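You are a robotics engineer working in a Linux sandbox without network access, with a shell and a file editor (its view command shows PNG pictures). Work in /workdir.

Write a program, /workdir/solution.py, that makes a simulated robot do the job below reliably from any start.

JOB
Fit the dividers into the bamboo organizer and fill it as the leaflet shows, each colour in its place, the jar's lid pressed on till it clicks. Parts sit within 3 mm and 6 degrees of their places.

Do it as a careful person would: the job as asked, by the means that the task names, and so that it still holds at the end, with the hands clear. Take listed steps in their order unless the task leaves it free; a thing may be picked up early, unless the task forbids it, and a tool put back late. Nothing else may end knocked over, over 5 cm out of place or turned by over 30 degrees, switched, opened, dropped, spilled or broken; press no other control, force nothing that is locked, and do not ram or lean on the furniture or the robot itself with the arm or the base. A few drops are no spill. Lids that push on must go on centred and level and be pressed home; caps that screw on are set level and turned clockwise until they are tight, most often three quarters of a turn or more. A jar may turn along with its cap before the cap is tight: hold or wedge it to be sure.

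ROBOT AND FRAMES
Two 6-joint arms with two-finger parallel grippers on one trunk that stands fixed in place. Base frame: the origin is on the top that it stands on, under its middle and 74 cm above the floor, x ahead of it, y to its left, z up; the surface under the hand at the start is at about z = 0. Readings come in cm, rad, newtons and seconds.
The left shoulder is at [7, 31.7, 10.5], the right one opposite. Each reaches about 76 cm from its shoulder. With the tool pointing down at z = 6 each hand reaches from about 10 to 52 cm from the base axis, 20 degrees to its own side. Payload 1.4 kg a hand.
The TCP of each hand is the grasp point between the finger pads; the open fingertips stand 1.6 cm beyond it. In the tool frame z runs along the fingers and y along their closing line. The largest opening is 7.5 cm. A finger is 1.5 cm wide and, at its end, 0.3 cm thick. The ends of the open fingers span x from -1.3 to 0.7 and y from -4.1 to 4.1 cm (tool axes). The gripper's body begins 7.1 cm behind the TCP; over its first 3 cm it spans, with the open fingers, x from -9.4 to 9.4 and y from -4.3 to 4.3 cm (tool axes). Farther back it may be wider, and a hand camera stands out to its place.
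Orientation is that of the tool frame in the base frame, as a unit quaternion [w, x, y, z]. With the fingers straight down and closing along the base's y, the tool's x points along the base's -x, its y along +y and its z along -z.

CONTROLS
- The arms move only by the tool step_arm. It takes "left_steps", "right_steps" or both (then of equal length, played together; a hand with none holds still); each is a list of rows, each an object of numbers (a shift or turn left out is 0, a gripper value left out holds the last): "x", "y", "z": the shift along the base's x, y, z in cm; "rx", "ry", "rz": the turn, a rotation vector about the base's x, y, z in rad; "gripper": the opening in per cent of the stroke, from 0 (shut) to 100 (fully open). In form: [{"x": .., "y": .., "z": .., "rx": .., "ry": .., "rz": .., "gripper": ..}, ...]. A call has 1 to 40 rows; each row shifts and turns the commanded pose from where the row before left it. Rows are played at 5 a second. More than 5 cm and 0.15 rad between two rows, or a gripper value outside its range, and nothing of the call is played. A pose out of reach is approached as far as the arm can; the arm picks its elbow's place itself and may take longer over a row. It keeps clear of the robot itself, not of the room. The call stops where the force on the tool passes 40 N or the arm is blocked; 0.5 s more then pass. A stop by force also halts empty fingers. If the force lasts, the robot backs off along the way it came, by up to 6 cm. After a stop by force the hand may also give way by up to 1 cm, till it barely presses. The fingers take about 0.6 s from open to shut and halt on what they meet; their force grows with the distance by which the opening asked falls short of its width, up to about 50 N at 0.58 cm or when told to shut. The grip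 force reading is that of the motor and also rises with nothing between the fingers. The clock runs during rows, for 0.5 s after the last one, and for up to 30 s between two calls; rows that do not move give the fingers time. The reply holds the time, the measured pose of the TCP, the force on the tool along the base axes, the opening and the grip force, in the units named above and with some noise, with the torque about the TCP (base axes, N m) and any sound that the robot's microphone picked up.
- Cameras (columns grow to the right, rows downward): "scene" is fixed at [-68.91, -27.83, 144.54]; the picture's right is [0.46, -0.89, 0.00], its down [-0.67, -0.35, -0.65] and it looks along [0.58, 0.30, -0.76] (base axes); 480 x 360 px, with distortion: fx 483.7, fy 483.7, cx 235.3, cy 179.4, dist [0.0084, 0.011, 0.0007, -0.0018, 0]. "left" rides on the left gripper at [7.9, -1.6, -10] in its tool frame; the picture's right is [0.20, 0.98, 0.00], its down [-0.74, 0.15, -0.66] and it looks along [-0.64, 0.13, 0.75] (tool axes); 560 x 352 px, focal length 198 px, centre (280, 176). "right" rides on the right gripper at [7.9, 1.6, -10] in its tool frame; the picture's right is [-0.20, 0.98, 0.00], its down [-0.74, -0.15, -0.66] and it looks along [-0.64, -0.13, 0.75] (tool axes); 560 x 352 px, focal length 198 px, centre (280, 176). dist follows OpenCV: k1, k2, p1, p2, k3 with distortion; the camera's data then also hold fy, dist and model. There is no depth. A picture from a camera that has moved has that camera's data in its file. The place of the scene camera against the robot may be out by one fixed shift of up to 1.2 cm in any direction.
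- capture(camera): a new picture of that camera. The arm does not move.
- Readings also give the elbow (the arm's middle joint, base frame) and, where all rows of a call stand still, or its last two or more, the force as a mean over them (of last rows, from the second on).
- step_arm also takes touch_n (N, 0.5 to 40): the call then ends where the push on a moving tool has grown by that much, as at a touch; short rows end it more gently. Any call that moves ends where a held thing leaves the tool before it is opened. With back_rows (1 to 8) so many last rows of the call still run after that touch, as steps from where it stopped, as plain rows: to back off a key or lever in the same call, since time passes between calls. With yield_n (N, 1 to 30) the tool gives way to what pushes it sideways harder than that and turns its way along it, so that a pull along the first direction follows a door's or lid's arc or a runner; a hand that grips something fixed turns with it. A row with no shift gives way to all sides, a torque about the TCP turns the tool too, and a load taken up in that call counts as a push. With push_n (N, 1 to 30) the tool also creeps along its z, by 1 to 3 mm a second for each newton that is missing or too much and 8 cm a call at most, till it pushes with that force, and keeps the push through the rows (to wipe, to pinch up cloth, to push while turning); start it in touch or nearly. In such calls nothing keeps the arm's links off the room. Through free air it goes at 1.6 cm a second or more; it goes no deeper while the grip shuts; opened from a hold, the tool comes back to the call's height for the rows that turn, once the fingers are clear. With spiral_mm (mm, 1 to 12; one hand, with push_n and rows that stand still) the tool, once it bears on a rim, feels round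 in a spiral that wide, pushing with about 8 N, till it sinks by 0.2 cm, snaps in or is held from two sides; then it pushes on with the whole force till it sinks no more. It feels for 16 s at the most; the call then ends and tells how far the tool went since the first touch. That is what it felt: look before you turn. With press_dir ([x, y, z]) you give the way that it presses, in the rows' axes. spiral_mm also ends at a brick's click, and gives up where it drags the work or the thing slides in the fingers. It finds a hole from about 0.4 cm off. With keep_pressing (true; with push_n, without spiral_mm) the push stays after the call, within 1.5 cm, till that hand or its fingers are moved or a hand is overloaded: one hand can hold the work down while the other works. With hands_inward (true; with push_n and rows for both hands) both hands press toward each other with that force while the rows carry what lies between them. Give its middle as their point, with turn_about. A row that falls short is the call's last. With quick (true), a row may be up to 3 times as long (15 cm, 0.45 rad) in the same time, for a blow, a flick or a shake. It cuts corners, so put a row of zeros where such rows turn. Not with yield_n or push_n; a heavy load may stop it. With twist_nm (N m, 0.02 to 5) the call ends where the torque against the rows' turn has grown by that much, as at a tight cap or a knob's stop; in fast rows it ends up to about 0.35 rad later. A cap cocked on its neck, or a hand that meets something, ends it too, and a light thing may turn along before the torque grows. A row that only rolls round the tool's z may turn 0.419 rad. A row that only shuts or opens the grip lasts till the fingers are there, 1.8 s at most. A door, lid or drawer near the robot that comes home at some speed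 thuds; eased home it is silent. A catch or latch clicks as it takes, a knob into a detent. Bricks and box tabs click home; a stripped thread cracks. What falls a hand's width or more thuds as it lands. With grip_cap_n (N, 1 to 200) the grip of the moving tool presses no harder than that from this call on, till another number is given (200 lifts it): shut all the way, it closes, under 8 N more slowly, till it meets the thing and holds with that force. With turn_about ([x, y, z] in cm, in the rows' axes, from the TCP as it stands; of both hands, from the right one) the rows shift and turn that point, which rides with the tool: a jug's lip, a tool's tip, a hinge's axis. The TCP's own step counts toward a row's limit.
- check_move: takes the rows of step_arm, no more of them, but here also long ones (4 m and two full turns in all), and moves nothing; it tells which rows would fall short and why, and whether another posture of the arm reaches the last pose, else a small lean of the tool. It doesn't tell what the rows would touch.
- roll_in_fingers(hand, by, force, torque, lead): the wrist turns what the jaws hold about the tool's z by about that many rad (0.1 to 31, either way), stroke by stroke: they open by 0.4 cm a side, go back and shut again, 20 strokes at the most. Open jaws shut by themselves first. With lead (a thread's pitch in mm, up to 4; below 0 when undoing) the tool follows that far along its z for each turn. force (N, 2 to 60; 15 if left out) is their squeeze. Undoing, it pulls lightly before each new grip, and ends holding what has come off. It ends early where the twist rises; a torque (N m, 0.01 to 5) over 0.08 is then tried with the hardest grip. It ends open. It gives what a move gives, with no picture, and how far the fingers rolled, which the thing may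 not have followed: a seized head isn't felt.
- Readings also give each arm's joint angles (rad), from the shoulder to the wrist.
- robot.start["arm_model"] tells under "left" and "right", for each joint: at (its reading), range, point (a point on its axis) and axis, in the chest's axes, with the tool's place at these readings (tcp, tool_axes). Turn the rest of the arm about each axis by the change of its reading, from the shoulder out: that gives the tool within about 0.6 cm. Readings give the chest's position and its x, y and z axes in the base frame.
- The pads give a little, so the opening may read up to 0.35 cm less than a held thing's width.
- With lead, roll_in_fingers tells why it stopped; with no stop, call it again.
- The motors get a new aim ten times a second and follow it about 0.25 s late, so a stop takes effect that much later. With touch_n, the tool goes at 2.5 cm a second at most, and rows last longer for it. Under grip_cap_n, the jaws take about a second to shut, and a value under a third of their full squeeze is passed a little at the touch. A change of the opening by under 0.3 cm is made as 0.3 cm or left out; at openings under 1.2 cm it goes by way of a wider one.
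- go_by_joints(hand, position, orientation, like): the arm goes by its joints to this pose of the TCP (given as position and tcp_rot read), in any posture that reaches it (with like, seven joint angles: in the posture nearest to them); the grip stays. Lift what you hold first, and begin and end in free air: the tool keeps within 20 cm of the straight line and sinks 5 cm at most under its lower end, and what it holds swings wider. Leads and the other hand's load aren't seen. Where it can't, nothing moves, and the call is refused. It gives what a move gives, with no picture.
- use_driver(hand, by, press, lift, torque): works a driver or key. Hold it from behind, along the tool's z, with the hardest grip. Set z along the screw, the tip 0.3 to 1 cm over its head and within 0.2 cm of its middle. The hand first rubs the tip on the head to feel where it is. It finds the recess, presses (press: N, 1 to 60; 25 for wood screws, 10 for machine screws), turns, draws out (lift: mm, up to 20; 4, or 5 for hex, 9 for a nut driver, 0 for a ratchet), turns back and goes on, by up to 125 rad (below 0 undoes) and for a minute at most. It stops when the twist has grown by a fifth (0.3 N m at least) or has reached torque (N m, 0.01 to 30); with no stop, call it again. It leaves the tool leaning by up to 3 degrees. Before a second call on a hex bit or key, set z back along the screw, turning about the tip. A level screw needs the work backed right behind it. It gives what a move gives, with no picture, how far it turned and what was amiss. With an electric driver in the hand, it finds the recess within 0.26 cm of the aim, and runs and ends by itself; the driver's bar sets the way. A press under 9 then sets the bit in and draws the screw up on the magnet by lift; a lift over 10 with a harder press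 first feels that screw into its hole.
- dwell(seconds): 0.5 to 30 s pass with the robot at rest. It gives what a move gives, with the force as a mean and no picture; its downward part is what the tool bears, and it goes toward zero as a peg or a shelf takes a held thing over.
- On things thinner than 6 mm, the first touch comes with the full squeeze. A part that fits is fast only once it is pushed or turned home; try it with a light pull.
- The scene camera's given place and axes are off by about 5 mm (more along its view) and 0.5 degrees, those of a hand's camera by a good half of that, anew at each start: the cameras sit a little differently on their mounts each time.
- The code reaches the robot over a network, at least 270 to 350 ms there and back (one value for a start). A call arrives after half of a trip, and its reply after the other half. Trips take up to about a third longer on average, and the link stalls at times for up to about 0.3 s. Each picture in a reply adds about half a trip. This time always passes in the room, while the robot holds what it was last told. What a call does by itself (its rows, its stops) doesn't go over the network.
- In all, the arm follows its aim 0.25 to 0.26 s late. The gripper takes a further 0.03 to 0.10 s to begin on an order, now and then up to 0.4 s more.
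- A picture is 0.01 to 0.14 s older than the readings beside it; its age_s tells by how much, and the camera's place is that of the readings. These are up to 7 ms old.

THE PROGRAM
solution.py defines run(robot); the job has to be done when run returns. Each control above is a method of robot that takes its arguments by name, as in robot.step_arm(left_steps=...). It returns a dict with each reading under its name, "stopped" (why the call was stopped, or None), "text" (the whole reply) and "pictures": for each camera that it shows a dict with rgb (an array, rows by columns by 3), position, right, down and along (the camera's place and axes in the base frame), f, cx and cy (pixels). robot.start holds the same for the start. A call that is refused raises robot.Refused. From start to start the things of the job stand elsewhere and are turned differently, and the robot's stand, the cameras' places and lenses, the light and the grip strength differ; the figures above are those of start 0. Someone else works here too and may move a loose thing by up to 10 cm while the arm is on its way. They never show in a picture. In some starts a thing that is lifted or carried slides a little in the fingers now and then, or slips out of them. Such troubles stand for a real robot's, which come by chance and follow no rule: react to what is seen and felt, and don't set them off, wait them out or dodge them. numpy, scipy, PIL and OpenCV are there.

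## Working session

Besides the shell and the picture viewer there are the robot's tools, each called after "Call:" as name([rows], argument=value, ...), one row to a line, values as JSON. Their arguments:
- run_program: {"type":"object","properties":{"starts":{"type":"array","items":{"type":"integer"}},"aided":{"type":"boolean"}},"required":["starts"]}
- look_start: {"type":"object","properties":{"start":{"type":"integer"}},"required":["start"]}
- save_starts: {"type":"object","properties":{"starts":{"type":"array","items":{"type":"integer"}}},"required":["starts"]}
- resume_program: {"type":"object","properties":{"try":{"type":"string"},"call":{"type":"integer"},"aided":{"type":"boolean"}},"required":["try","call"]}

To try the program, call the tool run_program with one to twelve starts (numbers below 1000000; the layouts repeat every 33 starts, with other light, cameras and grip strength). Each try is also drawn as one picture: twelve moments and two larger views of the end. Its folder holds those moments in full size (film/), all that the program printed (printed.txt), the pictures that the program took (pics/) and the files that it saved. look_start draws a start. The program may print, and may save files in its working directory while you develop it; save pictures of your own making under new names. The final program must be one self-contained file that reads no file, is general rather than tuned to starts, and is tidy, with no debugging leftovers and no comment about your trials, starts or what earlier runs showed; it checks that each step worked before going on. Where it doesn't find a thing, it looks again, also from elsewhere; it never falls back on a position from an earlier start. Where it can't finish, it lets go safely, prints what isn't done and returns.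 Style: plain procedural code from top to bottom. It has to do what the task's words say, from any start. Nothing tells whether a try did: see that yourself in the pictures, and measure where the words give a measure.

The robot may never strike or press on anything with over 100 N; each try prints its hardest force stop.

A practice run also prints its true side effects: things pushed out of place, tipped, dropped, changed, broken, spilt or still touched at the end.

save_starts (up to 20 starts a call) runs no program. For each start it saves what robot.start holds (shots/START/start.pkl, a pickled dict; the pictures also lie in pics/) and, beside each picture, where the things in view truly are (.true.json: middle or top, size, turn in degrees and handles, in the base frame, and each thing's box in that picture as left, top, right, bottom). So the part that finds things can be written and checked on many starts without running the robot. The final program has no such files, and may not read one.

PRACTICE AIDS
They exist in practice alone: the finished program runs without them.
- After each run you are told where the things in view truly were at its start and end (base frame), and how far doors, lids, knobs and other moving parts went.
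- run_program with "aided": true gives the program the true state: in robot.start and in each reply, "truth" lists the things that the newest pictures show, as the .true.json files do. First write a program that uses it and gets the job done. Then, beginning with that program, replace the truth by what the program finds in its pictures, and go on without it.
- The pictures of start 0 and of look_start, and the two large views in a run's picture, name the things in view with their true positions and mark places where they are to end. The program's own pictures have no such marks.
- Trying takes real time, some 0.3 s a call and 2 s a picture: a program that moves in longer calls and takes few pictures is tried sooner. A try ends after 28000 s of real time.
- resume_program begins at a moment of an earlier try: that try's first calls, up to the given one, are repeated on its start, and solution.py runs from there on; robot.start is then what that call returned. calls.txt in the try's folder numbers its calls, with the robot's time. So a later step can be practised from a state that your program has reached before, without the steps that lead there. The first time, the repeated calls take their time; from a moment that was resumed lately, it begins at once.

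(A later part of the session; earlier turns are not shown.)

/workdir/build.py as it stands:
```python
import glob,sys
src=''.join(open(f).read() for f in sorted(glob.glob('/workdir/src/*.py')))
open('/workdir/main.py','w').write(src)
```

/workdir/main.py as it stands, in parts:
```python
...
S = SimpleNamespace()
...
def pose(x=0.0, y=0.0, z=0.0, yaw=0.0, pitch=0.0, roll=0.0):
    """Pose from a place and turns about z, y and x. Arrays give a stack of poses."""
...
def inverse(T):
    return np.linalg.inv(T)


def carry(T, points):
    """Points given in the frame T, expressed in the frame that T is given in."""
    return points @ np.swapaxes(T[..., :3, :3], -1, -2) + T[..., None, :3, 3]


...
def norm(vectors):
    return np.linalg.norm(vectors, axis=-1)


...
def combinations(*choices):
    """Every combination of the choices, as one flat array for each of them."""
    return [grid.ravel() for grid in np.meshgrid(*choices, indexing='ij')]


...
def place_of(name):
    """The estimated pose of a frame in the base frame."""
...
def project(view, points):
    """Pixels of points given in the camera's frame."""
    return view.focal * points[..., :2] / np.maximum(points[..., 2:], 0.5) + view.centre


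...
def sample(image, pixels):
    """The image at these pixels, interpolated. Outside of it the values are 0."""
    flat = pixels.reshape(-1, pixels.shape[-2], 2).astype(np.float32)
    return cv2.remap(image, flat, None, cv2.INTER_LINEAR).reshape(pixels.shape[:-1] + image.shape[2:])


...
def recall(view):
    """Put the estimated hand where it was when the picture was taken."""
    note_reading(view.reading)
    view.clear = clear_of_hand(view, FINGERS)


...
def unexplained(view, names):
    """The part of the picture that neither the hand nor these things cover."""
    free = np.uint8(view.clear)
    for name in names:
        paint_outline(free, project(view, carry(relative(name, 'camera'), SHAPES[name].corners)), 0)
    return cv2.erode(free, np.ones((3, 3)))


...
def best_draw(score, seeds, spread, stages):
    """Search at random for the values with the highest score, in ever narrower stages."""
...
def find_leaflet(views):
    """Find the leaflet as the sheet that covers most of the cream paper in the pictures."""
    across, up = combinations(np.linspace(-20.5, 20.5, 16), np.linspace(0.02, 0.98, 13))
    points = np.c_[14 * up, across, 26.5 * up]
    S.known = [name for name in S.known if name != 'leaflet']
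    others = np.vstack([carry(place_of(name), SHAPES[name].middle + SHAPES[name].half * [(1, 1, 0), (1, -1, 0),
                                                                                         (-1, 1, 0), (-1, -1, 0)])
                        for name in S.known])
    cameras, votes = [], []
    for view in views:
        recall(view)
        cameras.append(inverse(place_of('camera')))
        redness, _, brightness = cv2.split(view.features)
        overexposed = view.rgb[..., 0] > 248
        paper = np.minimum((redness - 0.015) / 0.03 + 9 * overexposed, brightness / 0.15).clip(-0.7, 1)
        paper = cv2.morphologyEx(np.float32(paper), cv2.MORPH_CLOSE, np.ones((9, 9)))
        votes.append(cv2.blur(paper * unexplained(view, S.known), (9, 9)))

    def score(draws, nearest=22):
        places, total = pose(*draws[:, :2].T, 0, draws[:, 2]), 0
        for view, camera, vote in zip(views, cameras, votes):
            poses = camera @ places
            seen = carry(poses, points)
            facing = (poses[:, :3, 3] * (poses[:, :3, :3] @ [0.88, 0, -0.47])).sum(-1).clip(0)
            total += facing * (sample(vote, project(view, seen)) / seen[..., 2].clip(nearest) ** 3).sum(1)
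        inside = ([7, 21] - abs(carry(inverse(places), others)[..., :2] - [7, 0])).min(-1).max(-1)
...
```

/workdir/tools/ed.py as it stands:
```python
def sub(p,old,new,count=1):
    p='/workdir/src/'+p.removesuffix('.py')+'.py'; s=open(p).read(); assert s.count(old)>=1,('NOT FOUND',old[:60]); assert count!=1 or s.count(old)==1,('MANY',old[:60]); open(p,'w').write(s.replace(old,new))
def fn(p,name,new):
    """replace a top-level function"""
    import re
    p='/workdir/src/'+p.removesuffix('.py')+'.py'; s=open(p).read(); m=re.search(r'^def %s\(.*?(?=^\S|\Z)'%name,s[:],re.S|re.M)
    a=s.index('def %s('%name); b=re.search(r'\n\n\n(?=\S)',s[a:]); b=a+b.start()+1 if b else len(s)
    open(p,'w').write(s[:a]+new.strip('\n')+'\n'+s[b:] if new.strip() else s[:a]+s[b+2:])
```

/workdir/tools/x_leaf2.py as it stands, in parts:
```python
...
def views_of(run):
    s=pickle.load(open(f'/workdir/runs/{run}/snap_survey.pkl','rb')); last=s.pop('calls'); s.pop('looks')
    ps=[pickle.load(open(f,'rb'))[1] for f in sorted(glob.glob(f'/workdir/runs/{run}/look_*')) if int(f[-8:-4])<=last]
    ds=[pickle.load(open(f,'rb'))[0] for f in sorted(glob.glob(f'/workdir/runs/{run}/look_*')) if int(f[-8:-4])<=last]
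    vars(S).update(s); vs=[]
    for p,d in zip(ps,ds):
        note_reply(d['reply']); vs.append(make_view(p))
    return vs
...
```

View /workdir/v/a.png

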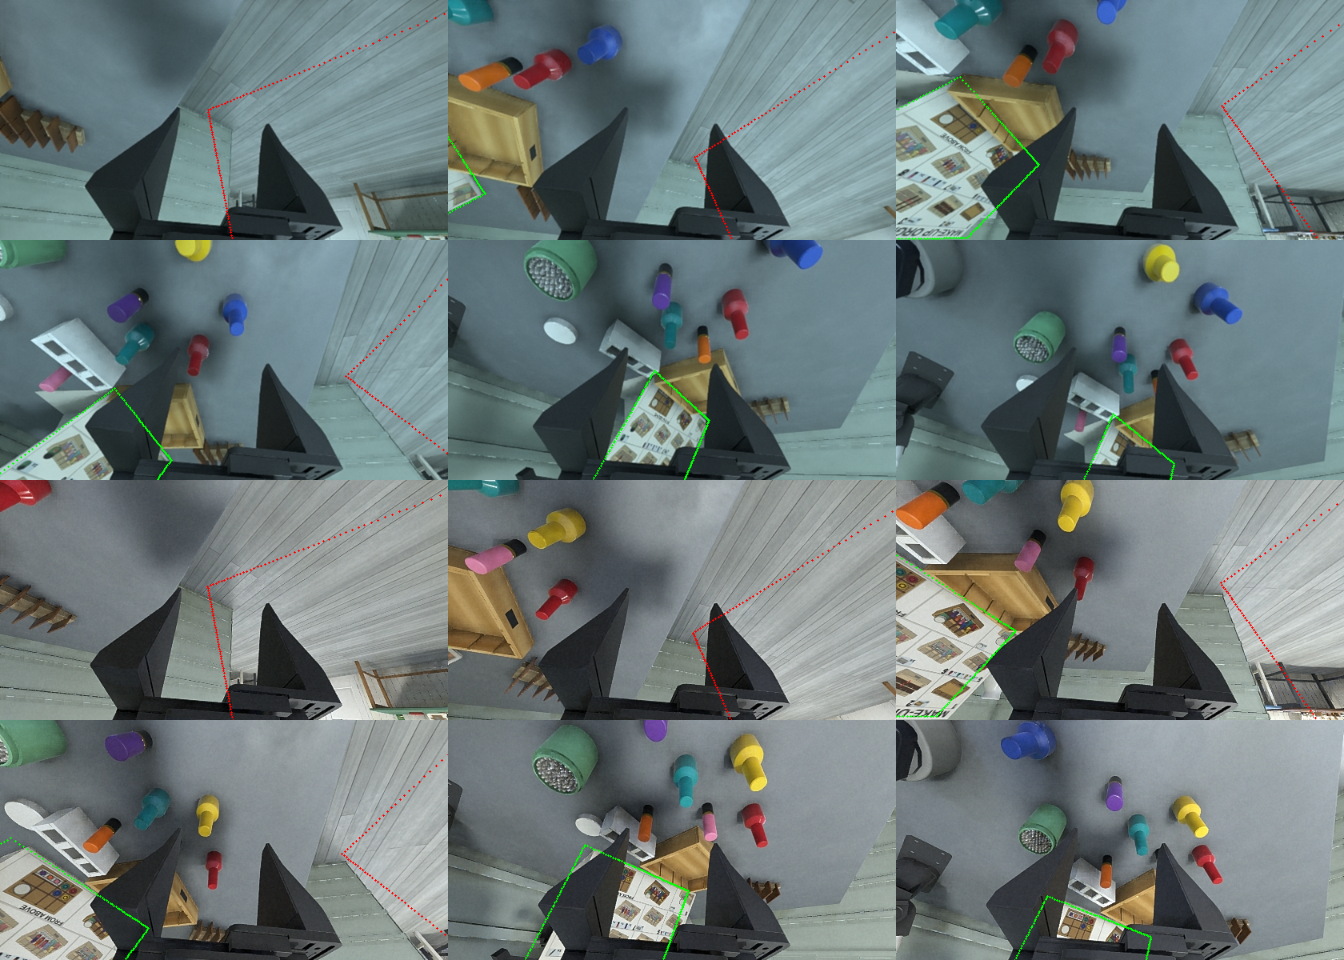

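```bash
cd /workdir/tools; export OMP_NUM_THREADS=1 OPENBLAS_NUM_THREADS=1; cat > /tmp/b.py <<'E'
import sys; sys.path.insert(0,'/workdir/tools')
from x_leaf2 import *
runs={}
for d in sorted(glob.glob('/workdir/runs/0*_start*')):
    if glob.glob(d+'/snap_survey.pkl') and int(d.split('/')[-1][:3])>=21: runs[int(d.split('start')[1])]=d.split('/')[-1]
across, up = combinations(np.linspace(-20.5, 20.5, 16), np.linspace(0.02, 0.98, 13))
points = np.c_[14 * up, across, 26.5 * up]
for run in runs.values():
    vs=views_of(run); n=int(run.split('start')[1])%33; x,y,a=LEAF[n]; out=[]
    views=[vs[k] for k in (2,8,1,0,3,4,5)]
    for low in (1,0.25):
        cameras,votes=[],[]
        for view in views:
            recall(view); cameras.append(inverse(place_of('camera')))
            redness, blueness, brightness = cv2.split(view.features)
            overexposed = view.rgb[..., 0] > 248
            free=unexplained(view,['organizer'])
            paper = np.minimum((redness - 0.015) / 0.03 + 9 * overexposed, brightness / 0.15).clip(-0.7, 1)
            paper = cv2.morphologyEx(np.float32(paper), cv2.MORPH_CLOSE, np.ones((9, 9)))
            printed=cv2.dilate(np.uint8(free*(redness-blueness>0.3)),np.ones((61,61)))
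            paper=np.where((paper>0)&(printed==0),low*paper,paper)
            votes.append(cv2.blur(paper * free, (9, 9)))
        def score(draws, nearest=22):
            places, total = pose(*draws[:, :2].T, 0, draws[:, 2]), 0
            for view, camera, vote in zip(views, cameras, votes):
                poses = camera @ places
                seen = carry(poses, points)
                facing = (poses[:, :3, 3] * (poses[:, :3, :3] @ [0.88, 0, -0.47])).sum(-1).clip(0)
                total += facing * (sample(vote, project(view, seen)) / seen[..., 2].clip(nearest) ** 3).sum(1)
            return total
        t=best_draw(score,[[x,y,a*DEG]],[4,4,.2],[(.5,400),(.2,300)]); f=best_draw(lambda d:score(d)*(d[:,1]>42),[[26,54,66*DEG]],[4,4,.2],[(1,600),(.4,300)])
        out+= [round(t[1],3),round(f[1],3),round(float(norm(t[0][:2]-[x,y])),1)]
    print(run,n,out)
E
python3 /tmp/b.py
```

```text
021_start41 8 [np.float64(0.143), np.float64(0.036), 3.3, np.float64(0.143), np.float64(0.006), 3.3]
021_start51 18 [np.float64(0.286), np.float64(-0.0), 1.8, np.float64(0.283), np.float64(-0.0), 1.8]
021_start52 19 [np.float64(0.11), np.float64(0.185), 2.9, np.float64(0.11), np.float64(0.055), 2.9]
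021_start53 20 [np.float64(0.357), np.float64(-0.0), 1.9, np.float64(0.357), np.float64(-0.0), 1.9]
021_start57 24 [np.float64(0.312), np.float64(-0.0), 0.6, np.float64(0.312), np.float64(-0.0), 0.6]
021_start59 26 [np.float64(0.398), np.float64(-0.0), 0.8, np.float64(0.394), np.float64(-0.0), 0.8]
021_start61 28 [np.float64(0.415), np.float64(-0.0), 1.7, np.float64(0.401), np.float64(-0.0), 0.5]
027_start34 1 [np.float64(0.248), np.float64(-0.0), 2.4, np.float64(0.243), np.float64(-0.0), 2.6]
027_start45 12 [np.float64(0.507), np.float64(-0.0), 0.8, np.float64(0.494), np.float64(-0.0), 1.0]
027_start56 23 [np.float64(0.308), np.float64(-0.0), 2.5, np.float64(0.296), np.float64(-0.0), 2.1]
027_start86 20 [np.float64(0.315), np.float64(-0.0), 2.4, np.float64(0.301), np.float64(-0.0), 2.1]
027_start91 25 [np.float64(0.254), np.float64(-0.0), 1.2, np.float64(0.249), np.float64(-0.0), 1.1]
027_start94 28 [np.float64(0.33), np.float64(-0.0), 1.7, np.float64(0.321), np.float64(-0.0), 1.9]
029_start0 0 [np.float64(0.278), np.float64(-0.0), 2.1, np.float64(0.275), np.float64(-0.0), 2.3]
029_start11 11 [np.float64(0.322), np.float64(-0.0), 0.6, np.float64(0.319), np.float64(-0.0), 0.5]
029_start3 3 [np.float64(0.164), np.float64(0.034), 4.8, np.float64(0.162), np.float64(0.007), 4.8]
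029_start7 7 [np.float64(0.281), np.float64(-0.0), 0.8, np.float64(0.28), np.float64(-0.0), 1.0]
030_start36 3 [np.float64(0.187), np.float64(-0.0), 5.5, np.float64(0.182), np.float64(-0.0), 5.9]
030_start38 5 [np.float64(0.088), np.float64(0.047), 3.1, np.float64(0.087), np.float64(0.01), 3.1]
030_start42 9 [np.float64(0.227), np.float64(-0.0), 2.7, np.float64(0.22), np.float64(-0.0), 2.7]
030_start43 10 [np.float64(0.103), np.float64(0.028), 1.4, np.float64(0.102), np.float64(0.008), 1.4]
030_start47 14 [np.float64(0.134), np.float64(-0.0), 2.0, np.float64(0.127), np.float64(-0.0), 2.0]
030_start63 30 [np.float64(0.356), np.float64(-0.0), 3.3, np.float64(0.349), np.float64(-0.0), 3.3]
031_start50 17 [np.float64(0.293), np.float64(-0.0), 3.3, np.float64(0.29), np.float64(-0.0), 3.3]
031_start74 8 [np.float64(0.085), np.float64(0.026), 0.9, np.float64(0.085), np.float64(0.005), 0.9]
031_start75 9 [np.float64(0.275), np.float64(-0.0), 2.9, np.float64(0.265), np.float64(-0.0), 3.2]
031_start76 10 [np.float64(0.108), np.float64(0.146), 3.7, np.float64(0.107), np.float64(0.045), 1.4]
031_start80 14 [np.float64(0.119), np.float64(-0.0), 2.8, np.float64(0.111), np.float64(-0.0), 1.3]
031_start82 16 [np.float64(0.126), np.float64(0.11), 3.0, np.float64(0.123), np.float64(0.031), 0.8]
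```

```bash
cd /workdir; export OMP_NUM_THREADS=1 OPENBLAS_NUM_THREADS=1; python3 - <<'E'
import sys; sys.path.insert(0,'tools')
from ed import *
sub('e_seeing','''        redness, _, brightness = cv2.split(view.features)
        overexposed = view.rgb[..., 0] > 248
''','''        redness, blueness, brightness = cv2.split(view.features)
        free, overexposed = unexplained(view, S.known), view.rgb[..., 0] > 248
''')
sub('e_seeing','''        votes.append(cv2.blur(paper * unexplained(view, S.known), (9, 9)))
''','''        near_print = cv2.dilate(np.uint8(free * (redness - blueness > 0.3)), np.ones((81, 81)))
        votes.append(cv2.blur(np.minimum(paper, near_print) * free, (9, 9)))
''')
sub('e_seeing','covers most of the cream paper in','covers most of the printed cream paper in')
E
python3 build.py; cd tools; python3 /tmp/a.py
```

```text
021_start41 8 [[-5.2, -0.9, -2.2], [1.0, 0.3, -0.9]]
021_start51 18 [[-3.1, -0.8, 0.7], [-1.2, -0.8, 0.4]]
021_start52 19 [[-6.4, -1.8, 2.9], [0.2, -1.7, 1.9]]
021_start53 20 [[1.2, 1.8, 0.2], [1.2, 1.0, -0.1]]
021_start57 24 [[-0.8, -0.0, -0.1], [-1.2, -0.2, -0.1]]
021_start59 26 [[-0.6, -0.5, 0.5], [-0.5, -1.0, 0.2]]
021_start61 28 [[-4.6, 1.1, 0.4], [1.3, 0.7, -0.9]]
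027_start34 1 [[-2.2, -1.4, -1.5], [-1.5, -1.7, -2.0]]
027_start45 12 [[-0.8, 0.5, 0.8], [-0.1, 0.7, 0.6]]
027_start56 23 [[-2.2, -1.6, 1.6], [-2.0, -1.1, 1.4]]
027_start86 20 [[-5.2, 2.5, 1.7], [1.2, 1.3, -0.2]]
027_start91 25 [[-1.4, -0.5, -0.6], [-1.3, -0.4, -0.5]]
027_start94 28 [[-4.9, 2.1, 0.9], [2.5, -0.4, -1.5]]
029_start0 0 [[-1.1, -0.3, -2.0], [-0.5, -0.2, -2.2]]
029_start11 11 [[-0.4, 1.0, 0.2], [0.1, 0.9, 0.1]]
029_start3 3 [[-6.9, -4.0, -1.0], [-1.6, -2.5, 1.0]]
029_start7 7 [[-1.0, 0.9, 0.7], [1.6, 0.8, 0.1]]
030_start36 3 [[-7.1, -3.9, -1.3], [-1.0, -2.9, 0.8]]
030_start38 5 [[-0.1, -1.5, 3.0], [-0.2, -0.9, 2.9]]
030_start42 9 [[-7.0, -2.4, 0.5], [-3.7, -0.7, 2.2]]
030_start43 10 [[-1.7, 1.3, -0.6], [1.9, 1.0, 1.0]]
030_start47 14 [[-3.9, -0.6, -0.8], [3.0, 1.4, -0.1]]
030_start63 30 [[-4.3, -2.2, 1.6], [-3.2, -2.5, 1.4]]
031_start50 17 [[-0.5, -0.2, -3.2], [-0.3, 0.0, -3.0]]
031_start74 8 [[0.7, 0.2, -0.7], [1.1, 0.1, 0.5]]
031_start75 9 [[-6.2, -2.7, 0.8], [-2.5, -1.1, 2.2]]
031_start76 10 [[-1.8, 0.9, -0.7], [-1.7, 1.2, -0.4]]
031_start80 14 [[-3.9, 0.9, -0.7], [3.3, 1.3, -0.2]]
031_start82 16 [[-4.7, -1.6, -4.8], [0.2, 2.0, 1.3]]
```

Call:
run_program(starts=[68,37,85,55,113,115], aided=true)

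```text
start 68: the program ran to its end; ended at 1430 s after 923 calls; force stops 0; side effects: none; picture: runs/032_start68/film.png
truly, at the start (base frame, cm): bamboo organizer middle [49.8, 7.1, 2.3], turned -171.0 degrees; long divider middle [75.2, 5.8, 2.5], turned -157.0 degrees; long divider middle [73.8, 8.9, 2.5], turned -157.0 degrees; cross divider middle [72.5, 12.0, 2.5], turned -157.0 degrees; cross divider middle [71.2, 15.2, 2.5], turned -157.0 degrees; short divider middle [69.9, 18.3, 2.5], turned -157.0 degrees; red nail polish middle [45.0, 22.2, 4.0], turned 173.0 degrees; teal nail polish middle [32.1, 14.7, 4.0], turned 151.0 degrees; yellow nail polish middle [17.9, 16.7, 4.0], turned -179.0 degrees; blue nail polish middle [9.7, 13.8, 4.0], turned -180.0 degrees; lipstick stand middle [28.6, -5.5, 2.7], turned -170.0 degrees; pink lipstick middle [32.3, 1.1, 3.6], turned -171.0 degrees; orange lipstick middle [41.6, -5.2, 3.6], turned 180.0 degrees; purple lipstick middle [26.2, 0.4, 3.6], turned -175.0 degrees; cotton swab jar middle [15.3, 2.6, 3.5], turned 172.0 degrees; jar lid middle [14.4, -7.9, 0.7], turned -170.0 degrees
truly, at the end (base frame, cm): bamboo organizer middle [41.7, 4.0, 2.3], turned 113.0 degrees; long divider middle [40.4, 3.5, 2.5], turned 113.0 degrees; long divider middle [44.4, 5.1, 2.5], turned 113.0 degrees; cross divider middle [42.3, 2.7, 2.5], turned -157.0 degrees; cross divider middle [43.9, -1.4, 2.5], turned -157.0 degrees; short divider middle [37.8, 7.1, 2.5], turned -157.0 degrees; red nail polish middle [49.5, -1.3, 4.5], turned 157.0 degrees; teal nail polish middle [47.9, 2.8, 4.5], turned 158.0 degrees; yellow nail polish middle [45.5, -3.0, 4.5], turned 169.0 degrees; blue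 nail polish middle [43.9, 0.9, 4.5], turned -179.0 degrees; lipstick stand middle [44.8, 9.9, 3.2], turned 113.0 degrees; pink lipstick middle [46.1, 6.7, 6.9], turned 148.0 degrees; orange lipstick middle [44.8, 9.9, 6.9], turned 171.0 degrees; purple lipstick middle [43.5, 13.1, 6.9], turned 150.0 degrees; cotton swab jar middle [34.8, 9.1, 4.0], turned -178.0 degrees; jar lid middle [34.8, 9.1, 7.4], turned -159.0 degrees
All parts are in place.

start 37: the program ran to its end; ended at 1470 s after 958 calls; force stops 0; side effects: none; picture: runs/032_start37/film.png
truly, at the start (base frame, cm): bamboo organizer middle [45.5, 9.2, 2.3], turned 173.0 degrees; long divider middle [73.6, -1.6, 2.5], turned 175.0 degrees; long divider middle [73.9, 1.8, 2.5], turned 175.0 degrees; cross divider middle [74.1, 5.1, 2.5], turned 175.0 degrees; cross divider middle [74.4, 8.5, 2.5], turned 175.0 degrees; short divider middle [74.7, 11.9, 2.5], turned 175.0 degrees; red nail polish middle [34.9, 27.2, 4.0], turned 178.0 degrees; teal nail polish middle [28.5, 25.1, 4.0], turned -154.0 degrees; yellow nail polish middle [20.5, 23.9, 4.0], turned -143.0 degrees; blue nail polish middle [13.3, 15.8, 4.0], turned -178.0 degrees; lipstick stand middle [25.7, 3.4, 2.7], turned -176.0 degrees; pink lipstick middle [28.9, 18.9, 3.6], turned -158.0 degrees; orange lipstick middle [23.9, 14.5, 3.6], turned 167.0 degrees; purple lipstick middle [24.9, 10.2, 3.6], turned 179.0 degrees; cotton swab jar middle [7.6, 8.9, 3.5], turned -158.0 degrees; jar lid middle [22.8, -7.7, 0.7], turned -164.0 degrees
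truly, at the end (base frame, cm): bamboo organizer middle [39.7, 8.6, 2.3], turned 123.0 degrees; long divider middle [38.5, 7.8, 2.5], turned 123.0 degrees; long divider middle [42.2, 10.2, 2.5], turned 123.0 degrees; cross divider middle [40.4, 7.4, 2.5], turned -147.0 degrees; cross divider middle [42.9, 3.7, 2.5], turned -147.0 degrees; short divider middle [35.2, 10.9, 2.5], turned -146.0 degrees; red nail polish middle [48.3, 4.8, 4.5], turned -179.0 degrees; teal nail polish middle [46.0, 8.4, 4.5], turned -158.0 degrees; yellow nail polish middle [44.8, 2.4, 4.5], turned -162.0 degrees; blue nail polish middle [42.3, 6.0, 4.5], turned -176.0 degrees; lipstick stand middle [41.6, 15.0, 3.2], turned -56.0 degrees; pink lipstick middle [43.5, 12.2, 6.9], turned -154.0 degrees; orange lipstick middle [41.7, 14.9, 6.9], turned -125.0 degrees; purple lipstick middle [39.8, 17.8, 6.9], turned 125.0 degrees; cotton swab jar middle [32.0, 12.3, 4.0], turned -110.0 degrees; jar lid middle [32.0, 12.3, 7.4], turned -171.0 degrees
All parts are in place.

start 85: the program ran to its end; ended at 1481 s after 964 calls; force stops 0; side effects: none; picture: runs/032_start85/film.png
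truly, at the start (base frame, cm): bamboo organizer middle [50.2, 1.0, 2.3], turned -178.0 degrees; long divider middle [75.5, 4.2, 2.5], turned 151.0 degrees; long divider middle [77.1, 7.2, 2.5], turned 151.0 degrees; cross divider middle [78.8, 10.2, 2.5], turned 151.0 degrees; cross divider middle [80.4, 13.2, 2.5], turned 151.0 degrees; short divider middle [82.1, 16.2, 2.5], turned 151.0 degrees; red nail polish middle [40.9, 18.6, 4.0], turned 143.0 degrees; teal nail polish middle [27.6, 12.7, 4.0], turned -155.0 degrees; blue nail polish middle [10.7, 10.6, 4.0], turned 180.0 degrees; lipstick stand middle [31.9, -2.6, 2.7], turned -179.0 degrees; pink lipstick middle [35.8, 12.3, 3.6], turned 167.0 degrees; orange lipstick middle [30.3, 3.2, 3.6], turned -159.0 degrees; purple lipstick middle [20.3, 14.0, 3.6], turned -156.0 degrees; cotton swab jar middle [17.5, 2.2, 3.5], turned 180.0 degrees; jar lid middle [26.4, -9.4, 0.7], turned 167.0 degrees; leaflet middle [54.3, -22.5, 13.3], turned -171.0 degrees
truly, at the end (base frame, cm): bamboo organizer middle [46.3, 5.3, 2.3], turned 93.0 degrees; long divider middle [44.9, 5.3, 2.5], turned 93.0 degrees; long divider middle [49.3, 5.4, 2.5], turned 93.0 degrees; cross divider middle [46.4, 3.9, 2.5], turned -177.0 degrees; cross divider middle [46.6, -0.5, 2.5], turned -177.0 degrees; short divider middle [43.7, 9.6, 2.5], turned -177.0 degrees; red nail polish middle [51.9, -2.4, 4.5], turned 120.0 degrees; teal nail polish middle [51.9, 2.0, 4.5], turned -134.0 degrees; yellow nail polish middle [47.5, -2.7, 4.5], turned 169.0 degrees; blue nail polish middle [47.3, 1.9, 4.5], turned -170.0 degrees; lipstick stand middle [51.3, 10.0, 3.2], turned 93.0 degrees; pink lipstick middle [51.4, 6.7, 6.9],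 turned 137.0 degrees; orange lipstick middle [51.3, 10.1, 6.9], turned 180.0 degrees; purple lipstick middle [51.1, 13.5, 6.9], turned 174.0 degrees; cotton swab jar middle [41.6, 12.4, 4.0], turned -170.0 degrees; jar lid middle [41.6, 12.4, 7.4], turned -174.0 degrees
All parts are in place.

start 55: the program ran to its end; ended at 322 s after 183 calls; force stops 0; side effects: none; picture: runs/032_start55/film.png
truly, at the start (base frame, cm): bamboo organizer middle [51.3, 7.0, 2.3], turned 171.0 degrees; long divider middle [78.4, 3.9, 2.5], turned -166.0 degrees; long divider middle [77.6, 7.2, 2.5], turned -166.0 degrees; cross divider middle [76.8, 10.5, 2.5], turned -166.0 degrees; cross divider middle [76.0, 13.8, 2.5], turned -166.0 degrees; short divider middle [75.2, 17.1, 2.5], turned -166.0 degrees; red nail polish middle [38.0, 22.7, 4.0], turned -173.0 degrees; teal nail polish middle [29.6, 19.4, 4.0], turned -163.0 degrees; yellow nail polish middle [19.4, 19.1, 4.0], turned -156.0 degrees; blue nail polish middle [12.3, 17.1, 4.0], turned 169.0 degrees; lipstick stand middle [31.0, -2.4, 2.7], turned -160.0 degrees; pink lipstick middle [47.2, -7.8, 3.6], turned -144.0 degrees; orange lipstick middle [27.9, 12.9, 3.6], turned -167.0 degrees; purple lipstick middle [19.0, 10.4, 3.6], turned -145.0 degrees; cotton swab jar middle [14.5, 3.3, 3.5], turned 177.0 degrees; jar lid middle [17.1, -14.4, 0.7], turned 178.0 degrees
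truly, at the end (base frame, cm): bamboo organizer middle [50.8, 24.1, 2.3], turned 124.0 degrees; long divider middle [50.0, -5.3, 2.5], turned 152.0 degrees; long divider middle [52.1, -1.4, 3.0], turned 152.0 degrees; cross divider middle [53.2, 0.8, 2.5], turned 152.0 degrees; cross divider middle [54.7, 3.5, 2.5], turned 152.0 degrees; short divider middle [56.4, 6.7, 2.5], turned 152.0 degrees; red nail polish middle [38.0, 22.7, 4.0], turned -173.0 degrees; teal nail polish middle [29.6, 19.4, 4.0], turned -163.0 degrees; yellow nail polish middle [19.4, 19.1, 4.0], turned -156.0 degrees; blue nail polish middle [12.3, 17.1, 4.0], turned 169.0 degrees; lipstick stand middle [31.0, -2.4, 2.7], turned -160.0 degrees; pink lipstick middle [43.1, 10.1, 3.6], turned 162.0 degrees; orange lipstick middle [27.9, 12.9, 3.6], turned -167.0 degrees; purple lipstick middle [19.0, 10.4, 3.6], turned -145.0 degrees; cotton swab jar middle [14.5, 3.3, 3.5], turned 177.0 degrees; jar lid middle [17.1, -14.4, 0.7], turned 178.0 degrees
Not done: first long divider, second long divider, first cross divider, second cross divider, short divider, red polish, teal polish, yellow polish, blue polish, stand, pink lipstick, orange lipstick, purple lipstick, jar, lid.

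start 113: the program ran to its end; ended at 315 s after 226 calls; force stops 0; side effects: none; picture: runs/032_start113/film.png
truly, at the start (base frame, cm): bamboo organizer middle [45.8, 4.0, 2.3], turned 175.0 degrees; long divider middle [76.9, -2.7, 2.5], turned -164.0 degrees; long divider middle [76.0, 0.5, 2.5], turned -164.0 degrees; cross divider middle [75.1, 3.8, 2.5], turned -164.0 degrees; cross divider middle [74.1, 7.1, 2.5], turned -164.0 degrees; short divider middle [73.2, 10.4, 2.5], turned -164.0 degrees; red nail polish middle [32.1, 26.5, 4.0], turned -171.0 degrees; teal nail polish middle [30.4, 16.9, 4.0], turned 179.0 degrees; yellow nail polish middle [21.6, 19.3, 4.0], turned 179.0 degrees; blue nail polish middle [15.5, 18.0, 4.0], turned -168.0 degrees; lipstick stand middle [25.7, -0.6, 2.7], turned -172.0 degrees; pink lipstick middle [41.6, 18.1, 3.6], turned 172.0 degrees; orange lipstick middle [36.1, 20.0, 3.6], turned 159.0 degrees; purple lipstick middle [23.6, 13.1, 3.6], turned -142.0 degrees; cotton swab jar middle [9.8, 8.9, 3.5], turned -176.0 degrees; jar lid middle [17.3, 9.9, 0.7], turned 168.0 degrees
truly, at the end (base frame, cm): bamboo organizer middle [39.4, 4.1, 2.3], turned 106.0 degrees; long divider middle [68.7, 1.7, 2.5], turned -177.0 degrees; long divider middle [68.6, 5.1, 2.5], turned -177.0 degrees; cross divider middle [68.4, 8.5, 2.5], turned -177.0 degrees; cross divider middle [68.3, 12.0, 2.5], turned -178.0 degrees; short divider middle [68.1, 15.3, 2.5], turned -177.0 degrees; red nail polish middle [32.1, 26.5, 4.0], turned -171.0 degrees; teal nail polish middle [30.4, 16.9, 4.0], turned 179.0 degrees; yellow nail polish middle [21.6, 19.3, 4.0], turned 179.0 degrees; blue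 nail polish middle [15.5, 18.0, 4.0], turned -168.0 degrees; lipstick stand middle [25.7, -0.6, 2.7], turned -172.0 degrees; pink lipstick middle [41.6, 18.1, 3.6], turned 172.0 degrees; orange lipstick middle [36.1, 20.0, 3.6], turned 159.0 degrees; purple lipstick middle [23.6, 13.1, 3.6], turned -142.0 degrees; cotton swab jar middle [9.8, 8.9, 3.5], turned -176.0 degrees; jar lid middle [17.3, 9.9, 0.7], turned 168.0 degrees
Not done: first long divider, second long divider, first cross divider, second cross divider, short divider, red polish, teal polish, yellow polish, blue polish, stand, pink lipstick, orange lipstick, purple lipstick, jar, lid.

start 115: the program ran to its end; ended at 1546 s after 995 calls; force stops 0; side effects: none; picture: runs/032_start115/film.png
truly, at the start (base frame, cm): bamboo organizer middle [51.0, 6.4, 2.3], turned 176.0 degrees; long divider middle [77.0, 0.6, 2.5], turned -170.0 degrees; long divider middle [76.4, 3.9, 2.5], turned -170.0 degrees; cross divider middle [75.8, 7.3, 2.5], turned -170.0 degrees; cross divider middle [75.2, 10.6, 2.5], turned -170.0 degrees; short divider middle [74.5, 14.0, 2.5], turned -170.0 degrees; red nail polish middle [37.7, 19.2, 4.0], turned 143.0 degrees; teal nail polish middle [29.9, 19.9, 4.0], turned 162.0 degrees; yellow nail polish middle [24.4, 12.6, 4.0], turned 179.0 degrees; blue nail polish middle [13.9, 10.7, 4.0], turned -179.0 degrees; lipstick stand middle [29.8, -1.8, 2.7], turned 175.0 degrees; pink lipstick middle [35.8, 6.4, 3.6], turned 156.0 degrees; orange lipstick middle [36.3, 12.1, 3.6], turned 168.0 degrees; purple lipstick middle [20.2, 4.5, 3.6], turned 157.0 degrees; cotton swab jar middle [13.3, 2.2, 3.5], turned 164.0 degrees; jar lid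 middle [20.6, -16.4, 0.7], turned -159.0 degrees
truly, at the end (base frame, cm): bamboo organizer middle [49.1, 23.4, 2.3], turned 138.0 degrees; long divider middle [48.1, 22.4, 2.5], turned 138.0 degrees; long divider middle [51.0, 25.6, 2.5], turned 138.0 degrees; cross divider middle [50.1, 22.5, 2.5], turned -131.0 degrees; cross divider middle [53.4, 19.5, 2.5], turned -131.0 degrees; short divider middle [44.1, 24.5, 2.5], turned -131.0 degrees; red nail polish middle [58.4, 21.8, 4.5], turned 143.0 degrees; teal nail polish middle [55.1, 24.9, 4.5], turned -173.0 degrees; yellow nail polish middle [55.5, 18.6, 4.5], turned -144.0 degrees; blue nail polish middle [52.3, 21.5, 4.5], turned -173.0 degrees; lipstick stand middle [49.1, 30.1, 3.2], turned 138.0 degrees; pink lipstick middle [51.7, 27.8, 6.9], turned -158.0 degrees; orange lipstick middle [49.2, 30.0, 6.9], turned -162.0 degrees; purple lipstick middle [46.7, 32.3, 6.9], turned 153.0 degrees; cotton swab jar middle [40.6, 24.9, 4.0], turned -180.0 degrees; jar lid middle [40.6, 24.9, 7.4], turned -136.0 degrees
All parts are in place.
```

```bash
cd /workdir; cut -c1-200 runs/032_start55/log.txt; echo; cut -c1-200 runs/032_start113/log.txt
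```

```text
  27 flip [377.94 430.14]
  33 flip [576.38 401.73]
  36 RESULT survey []
  36 SNAP survey
  36 way organizer 356.8214743557972 r51 az-27 h18 -> r43 az-4 h-39
  36 handle organizer [33.   33.    0.83] [10.5  0.1  3.9] tilt 0
  50 weak stand 0.53 len 90
  51 closed organizer 0.99 34.2
  55 TRUE moved bamboo organizer [51.3  7.   2.3] -> [49.4 26.4  2.3] tilt 0
  55 way organizer 0.0 r43 az-4 h-39 -> r43 az-4 h-39
  55 way rack 443.9661827022501 r73 az-15 h29 -> r56 az-27 h0
  55 handle rack [21.   29.   12.61] [ 7.76 -1.7   4.19] tilt 56
  59 TRUE moved bamboo organizer [49.4 26.4  2.3] -> [54.4 23.2  2.3] tilt 0
  59 weak organizer 0.30 len 138
  62 weak organizer 0.43 len 63
  66 weak organizer 0.19 len 111
  70 weak organizer 0.00 len 90
  73 closed rack 3.2 8.4
  77 TRUE moved bamboo organizer [54.4 23.2  2.3] -> [50.7 24.1  2.3] tilt 0
  77 way rack 61.70102015295672 r61 az-23 h8 -> r55 az-32 h3
  77 handle rack [15.   15.    3.35] [0.56 1.7  4.17] tilt 44
  95 closed rack 3.17 7.5
  99 weak rack 0.54 len 1152
  99 way rack 0.0 r56 az-31 h3 -> r56 az-31 h3
 102 flip [393.53 282.11]
 102 RESULT arranged None
 102 SNAP arranged
 103 grip first long divider cost 1.6 [ 0.46 -0.    3.77] tilt 32
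 107 weak first long divider 0.34 len 168
 107 TROUBLE first long divider the first long divider is not where it was at ['pick_up', 'grasp', 'close_on']
 112 weak first long divider 0.10 len 210
 112 sighting first long divider [48.05  0.96  0.3 ] 0.9002769585580982
 115 sighting first long divider [48.8   0.96  3.  ] 1.0959933638932131
 118 weak rack 0.60 len 654
 118 sighting first long divider [48.8   0.96  3.  ] 2.0434727935791015
 121 sighting first long divider [48.8   0.96  3.  ] 2.019744899749756
 121 located first long divider [51.72 -2.1   1.46] axis [0.3  0.56 0.78] [0.32 0.39 0.48 0.18 0.45 0.13 0.57 0.37 0.91 0.31 0.81 0.3  0.45 0.39 0.42 0.13 0.53 0.1  0.37 0.41 0.91 0.38 0.73 0.17 0.32 
 122 grip pink lipstick cost 2.0 [-0.26 -0.46  3.97] tilt 40
 138 closed pink lipstick 1.89 26.1
 154 press 0.42 [ 1.3 -0.1 -0.6]
 155 press 0.36 [0.2 1.2 0. ]
 156 press 0.17 [-1.5 -0.4  0.1]
 157 press 0.12 [-0.5  0.6  0.9]
 158 press 0.10 [-0.8  0.1  3.1]
 161 TRUE moved pink lipstick [43.1 10.2  4.6] -> [43.1 10.1  3.6] tilt 0
 161 TROUBLE first long divider there is no grip for the first long divider at ['pick_up', 'clear_round']
 164 TROUBLE first long divider there is no grip for the first long divider at ['pick_up', 'clear_round']
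 166 TROUBLE first long divider there is no grip for the first long divider at ['pick_up', 'clear_round']
 168 TROUBLE first long divider there is no grip for the first long divider at ['pick_up', 'clear_round']
 170 TROUBLE first long divider there is no grip for the first long divider at ['pick_up', 'clear_round']
 172 TROUBLE first long divider there is no grip for the first long divider at ['pick_up', 'clear_round']
 174 TROUBLE first long divider there is no grip for the first long divider at ['pick_up', 'clear_round']
 176 TROUBLE first long divider there is no grip for the first long divider at ['pick_up', 'clear_round']
 178 TROUBLE first long divider there is no grip for the first long divider at ['pick_up', 'clear_round']
 180 SITS first long divider [ -22.53   17.08    0.98  -12.7    51.19 -144.15] 
 182 SNAP end
 182 FINAL fir:27.20/0.5/38 sec:24.84/0.5/38 fir:15.81/0.0/10 sec:19.69/0.0/10 sho:22.12/0.0/0 red:21.71/-0.5/0 tea:27.91/-0.5/0 yel:36.56/-0.5/0 blu:41.42/-0.5/0 sta:39.51/-0.5/0 pin:21.11/-3.3/0 ora
 182 time 244.71313977241516

  27 flip [187.53 266.25]
  27 weak organizer 0.00 len 0
  33 flip [626.97 448.6 ]
  36 RESULT survey []
  36 SNAP survey
  36 way organizer 403.9403783852159 r47 az-34 h29 -> r45 az-10 h-45
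  36 handle organizer [39.   39.    1.91] [ 3.79 -7.7   3.85] tilt 16
  43 TRUE moved bamboo organizer [45.8  4.   2.3] -> [53.1  2.7  2.3] tilt 0
  43 FOUND organizer [45.38  3.45 -0.  ] -> [52.68  2.14 -0.  ]
  43 TROUBLE arrange the organizer is not where it was at ['arrange', 'drag', 'close_on']
  45 way organizer 443.6389032689985 r54 az-31 h27 -> r42 az-39 h-36
  45 handle organizer [25.   25.    1.69] [ 0.29 -7.7   3.85] tilt 16
  59 closed organizer 0.97 34.1
  63 TRUE moved bamboo organizer [53.1  2.7  2.3] -> [39.4  4.1  2.3] tilt 0
  63 way organizer 0.0 r42 az-39 h-36 -> r42 az-39 h-36
  63 way rack 449.2572950456293 r74 az-21 h37 -> r57 az-20 h2
  63 handle rack [ 3.   27.    8.38] [ 4.72 -5.1   4.19] tilt 56
  70 TROUBLE arrange the grip on the rack does not suit any more at ['arrange', 'drag', 'close_on']
  73 way organizer 0.0 r42 az-39 h-36 -> r42 az-39 h-36
  73 way rack 448.0890904519482 r74 az-21 h37 -> r56 az-19 h2
  73 handle rack [13.   29.   14.57] [ 2.67 -5.2   4.19] tilt 56
  86 closed rack 3.39 4.9
  90 way rack 458.0644898767955 r66 az-20 h22 -> r57 az-20 h-1
  90 handle rack [15.   15.    4.45] [ 2.6  -5.1   4.17] tilt 44
  97 weak rack 0.51 len 837
  97 TROUBLE arrange the rack is not where it was at ['arrange', 'drag', 'close_on']
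  99 weak rack 0.59 len 966
  99 way organizer 0.0 r42 az-39 h-36 -> r42 az-39 h-36
  99 way rack 458.0311428270892 r66 az-20 h22 -> r57 az-20 h-1
  99 handle rack [15.   15.    4.43] [ 2.6  -5.1   4.17] tilt 44
 106 weak rack 0.51 len 813
 106 TROUBLE arrange the rack is not where it was at ['arrange', 'drag', 'close_on']
 108 weak rack 0.52 len 837
 108 way organizer 0.0 r42 az-39 h-36 -> r42 az-39 h-36
 108 way rack 458.0622530727139 r66 az-20 h22 -> r57 az-20 h-1
 108 handle rack [15.   15.    4.43] [ 2.6  -5.1   4.17] tilt 44
 115 weak rack 0.56 len 816
 115 TROUBLE arrange the rack is not where it was at ['arrange', 'drag', 'close_on']
 117 weak rack 0.57 len 828
 117 way organizer 0.0 r42 az-39 h-36 -> r42 az-39 h-36
 117 way rack 458.0636245240418 r66 az-20 h22 -> r57 az-20 h-1
 117 handle rack [15.   15.    4.44] [ 2.6  -5.1   4.17] tilt 44
 124 weak rack 0.34 len 954
 124 TROUBLE arrange the rack is not where it was at ['arrange', 'drag', 'close_on']
 126 weak rack 0.36 len 963
 129 way rack 458.07430825212606 r66 az-20 h22 -> r57 az-20 h-1
 129 handle rack [15.   15.    4.42] [ 2.6  -5.1   4.17] tilt 44
 136 weak rack 0.53 len 807
 136 TROUBLE first long divider the rack is not where it was at ['pick_up', 'drag', 'close_on']
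 138 weak rack 0.56 len 918
 138 way rack 458.08176072443615 r66 az-20 h22 -> r57 az-20 h-1
 138 handle rack [15.   15.    4.43] [ 2.6  -5.1   4.17] tilt 44
 145 weak rack 0.43 len 852
 145 TROUBLE first long divider the rack is not where it was at ['pick_up', 'drag', 'close_on']
 147 weak rack 0.45 len 858
 147 way rack 458.08440177393857 r66 az-20 h22 -> r57 az-20 h-1
 147 handle rack [15.   15.    4.44] [ 2.6  -5.1   4.17] tilt 44
 158 weak rack 0.60 len 918
 158 TROUBLE first long divider the rack is not where it was at ['pick_up', 'drag', 'close_on']
 160 weak rack 0.59 len 924
 160 way rack 458.08819596092815 r66 az-20 h22 -> r57 az-20 h-1
 160 handle rack [15.   15.    4.44] [ 2.6  -5.1   4.17] tilt 44
 167 weak rack 0.42 len 831
 167 TROUBLE first long divider the rack is not where it was at ['pick_up', 'drag', 'close_on']
 169 weak rack 0.48 len 846
 169 way rack 458.101419832901 r66 az-20 h22 -> r57 az-20 h-1
 169 handle rack [15.   15.    4.44] [ 2.6  -5.1   4.17] tilt 44
 176 weak rack 0.47 len 828
 176 TROUBLE first long divider the rack is not where it was at ['pick_up', 'drag', 'close_on']
 178 weak rack 0.56 len 852
 178 way rack 458.10135680747146 r66 az-20 h22 -> r57 az-20 h-1
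 178 handle rack [15.   15.    4.44] [ 2.6  -5.1   4.17] tilt 44
 185 weak rack 0.54 len 813
 185 TROUBLE first long divider the rack is not where it was at ['pick_up', 'drag', 'close_on']
 187 weak rack 0.46 len 807
 187 way rack 458.1026958763265 r66 az-20 h22 -> r57 az-20 h-1
 187 handle rack [15.   15.    4.44] [ 2.6  -5.1   4.17] tilt 44
 194 weak rack 0.59 len 825
 194 TROUBLE first long divider the rack is not where it was at ['pick_up', 'drag', 'close_on']
 196 weak rack 0.58 len 846
 196 way rack 458.1033519579627 r66 az-20 h22 -> r57 az-20 h-1
 196 handle rack [15.   15.    4.44] [ 2.6  -5.1   4.17] tilt 44
 203 weak rack 0.46 len 819
 203 TROUBLE first long divider the rack is not where it was at ['pick_up', 'drag', 'close_on']
 205 weak rack 0.47 len 834
 205 way rack 458.1032353493058 r66 az-20 h22 -> r57 az-20 h-1
 205 handle rack [15.   15.    4.43] [ 2.6  -5.1   4.17] tilt 44
 212 weak rack 0.51 len 810
 212 TROUBLE first long divider the rack is not where it was at ['pick_up', 'drag', 'close_on']
 214 weak rack 0.46 len 813
 214 way rack 458.1048084232293 r66 az-20 h22 -> r57 az-20 h-1
 214 handle rack [15.   15.    4.44] [ 2.6  -5.1   4.17] tilt 44
 221 weak rack 0.43 len 846
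 221 TROUBLE first long divider the rack is not where it was at ['pick_up', 'drag', 'close_on']
 223 weak rack 0.50 len 852
 223 SITS first long divider [ -7.28 -25.23  -0.    -0.01  -0.02  76.74] 
 225 SNAP end
 225 FINAL fir:26.32/0.0/0 sec:30.58/0.0/0 fir:29.16/0.0/0 sec:29.19/0.0/0 sho:33.11/0.0/0 red:32.12/-0.5/0 tea:21.08/-0.5/0 yel:30.75/-0.5/0 blu:30.86/-0.5/0 sta:20.33/-0.5/0 pin:11.88/-3.3/0 ora:12.
 225 time 256.6853928565979
```

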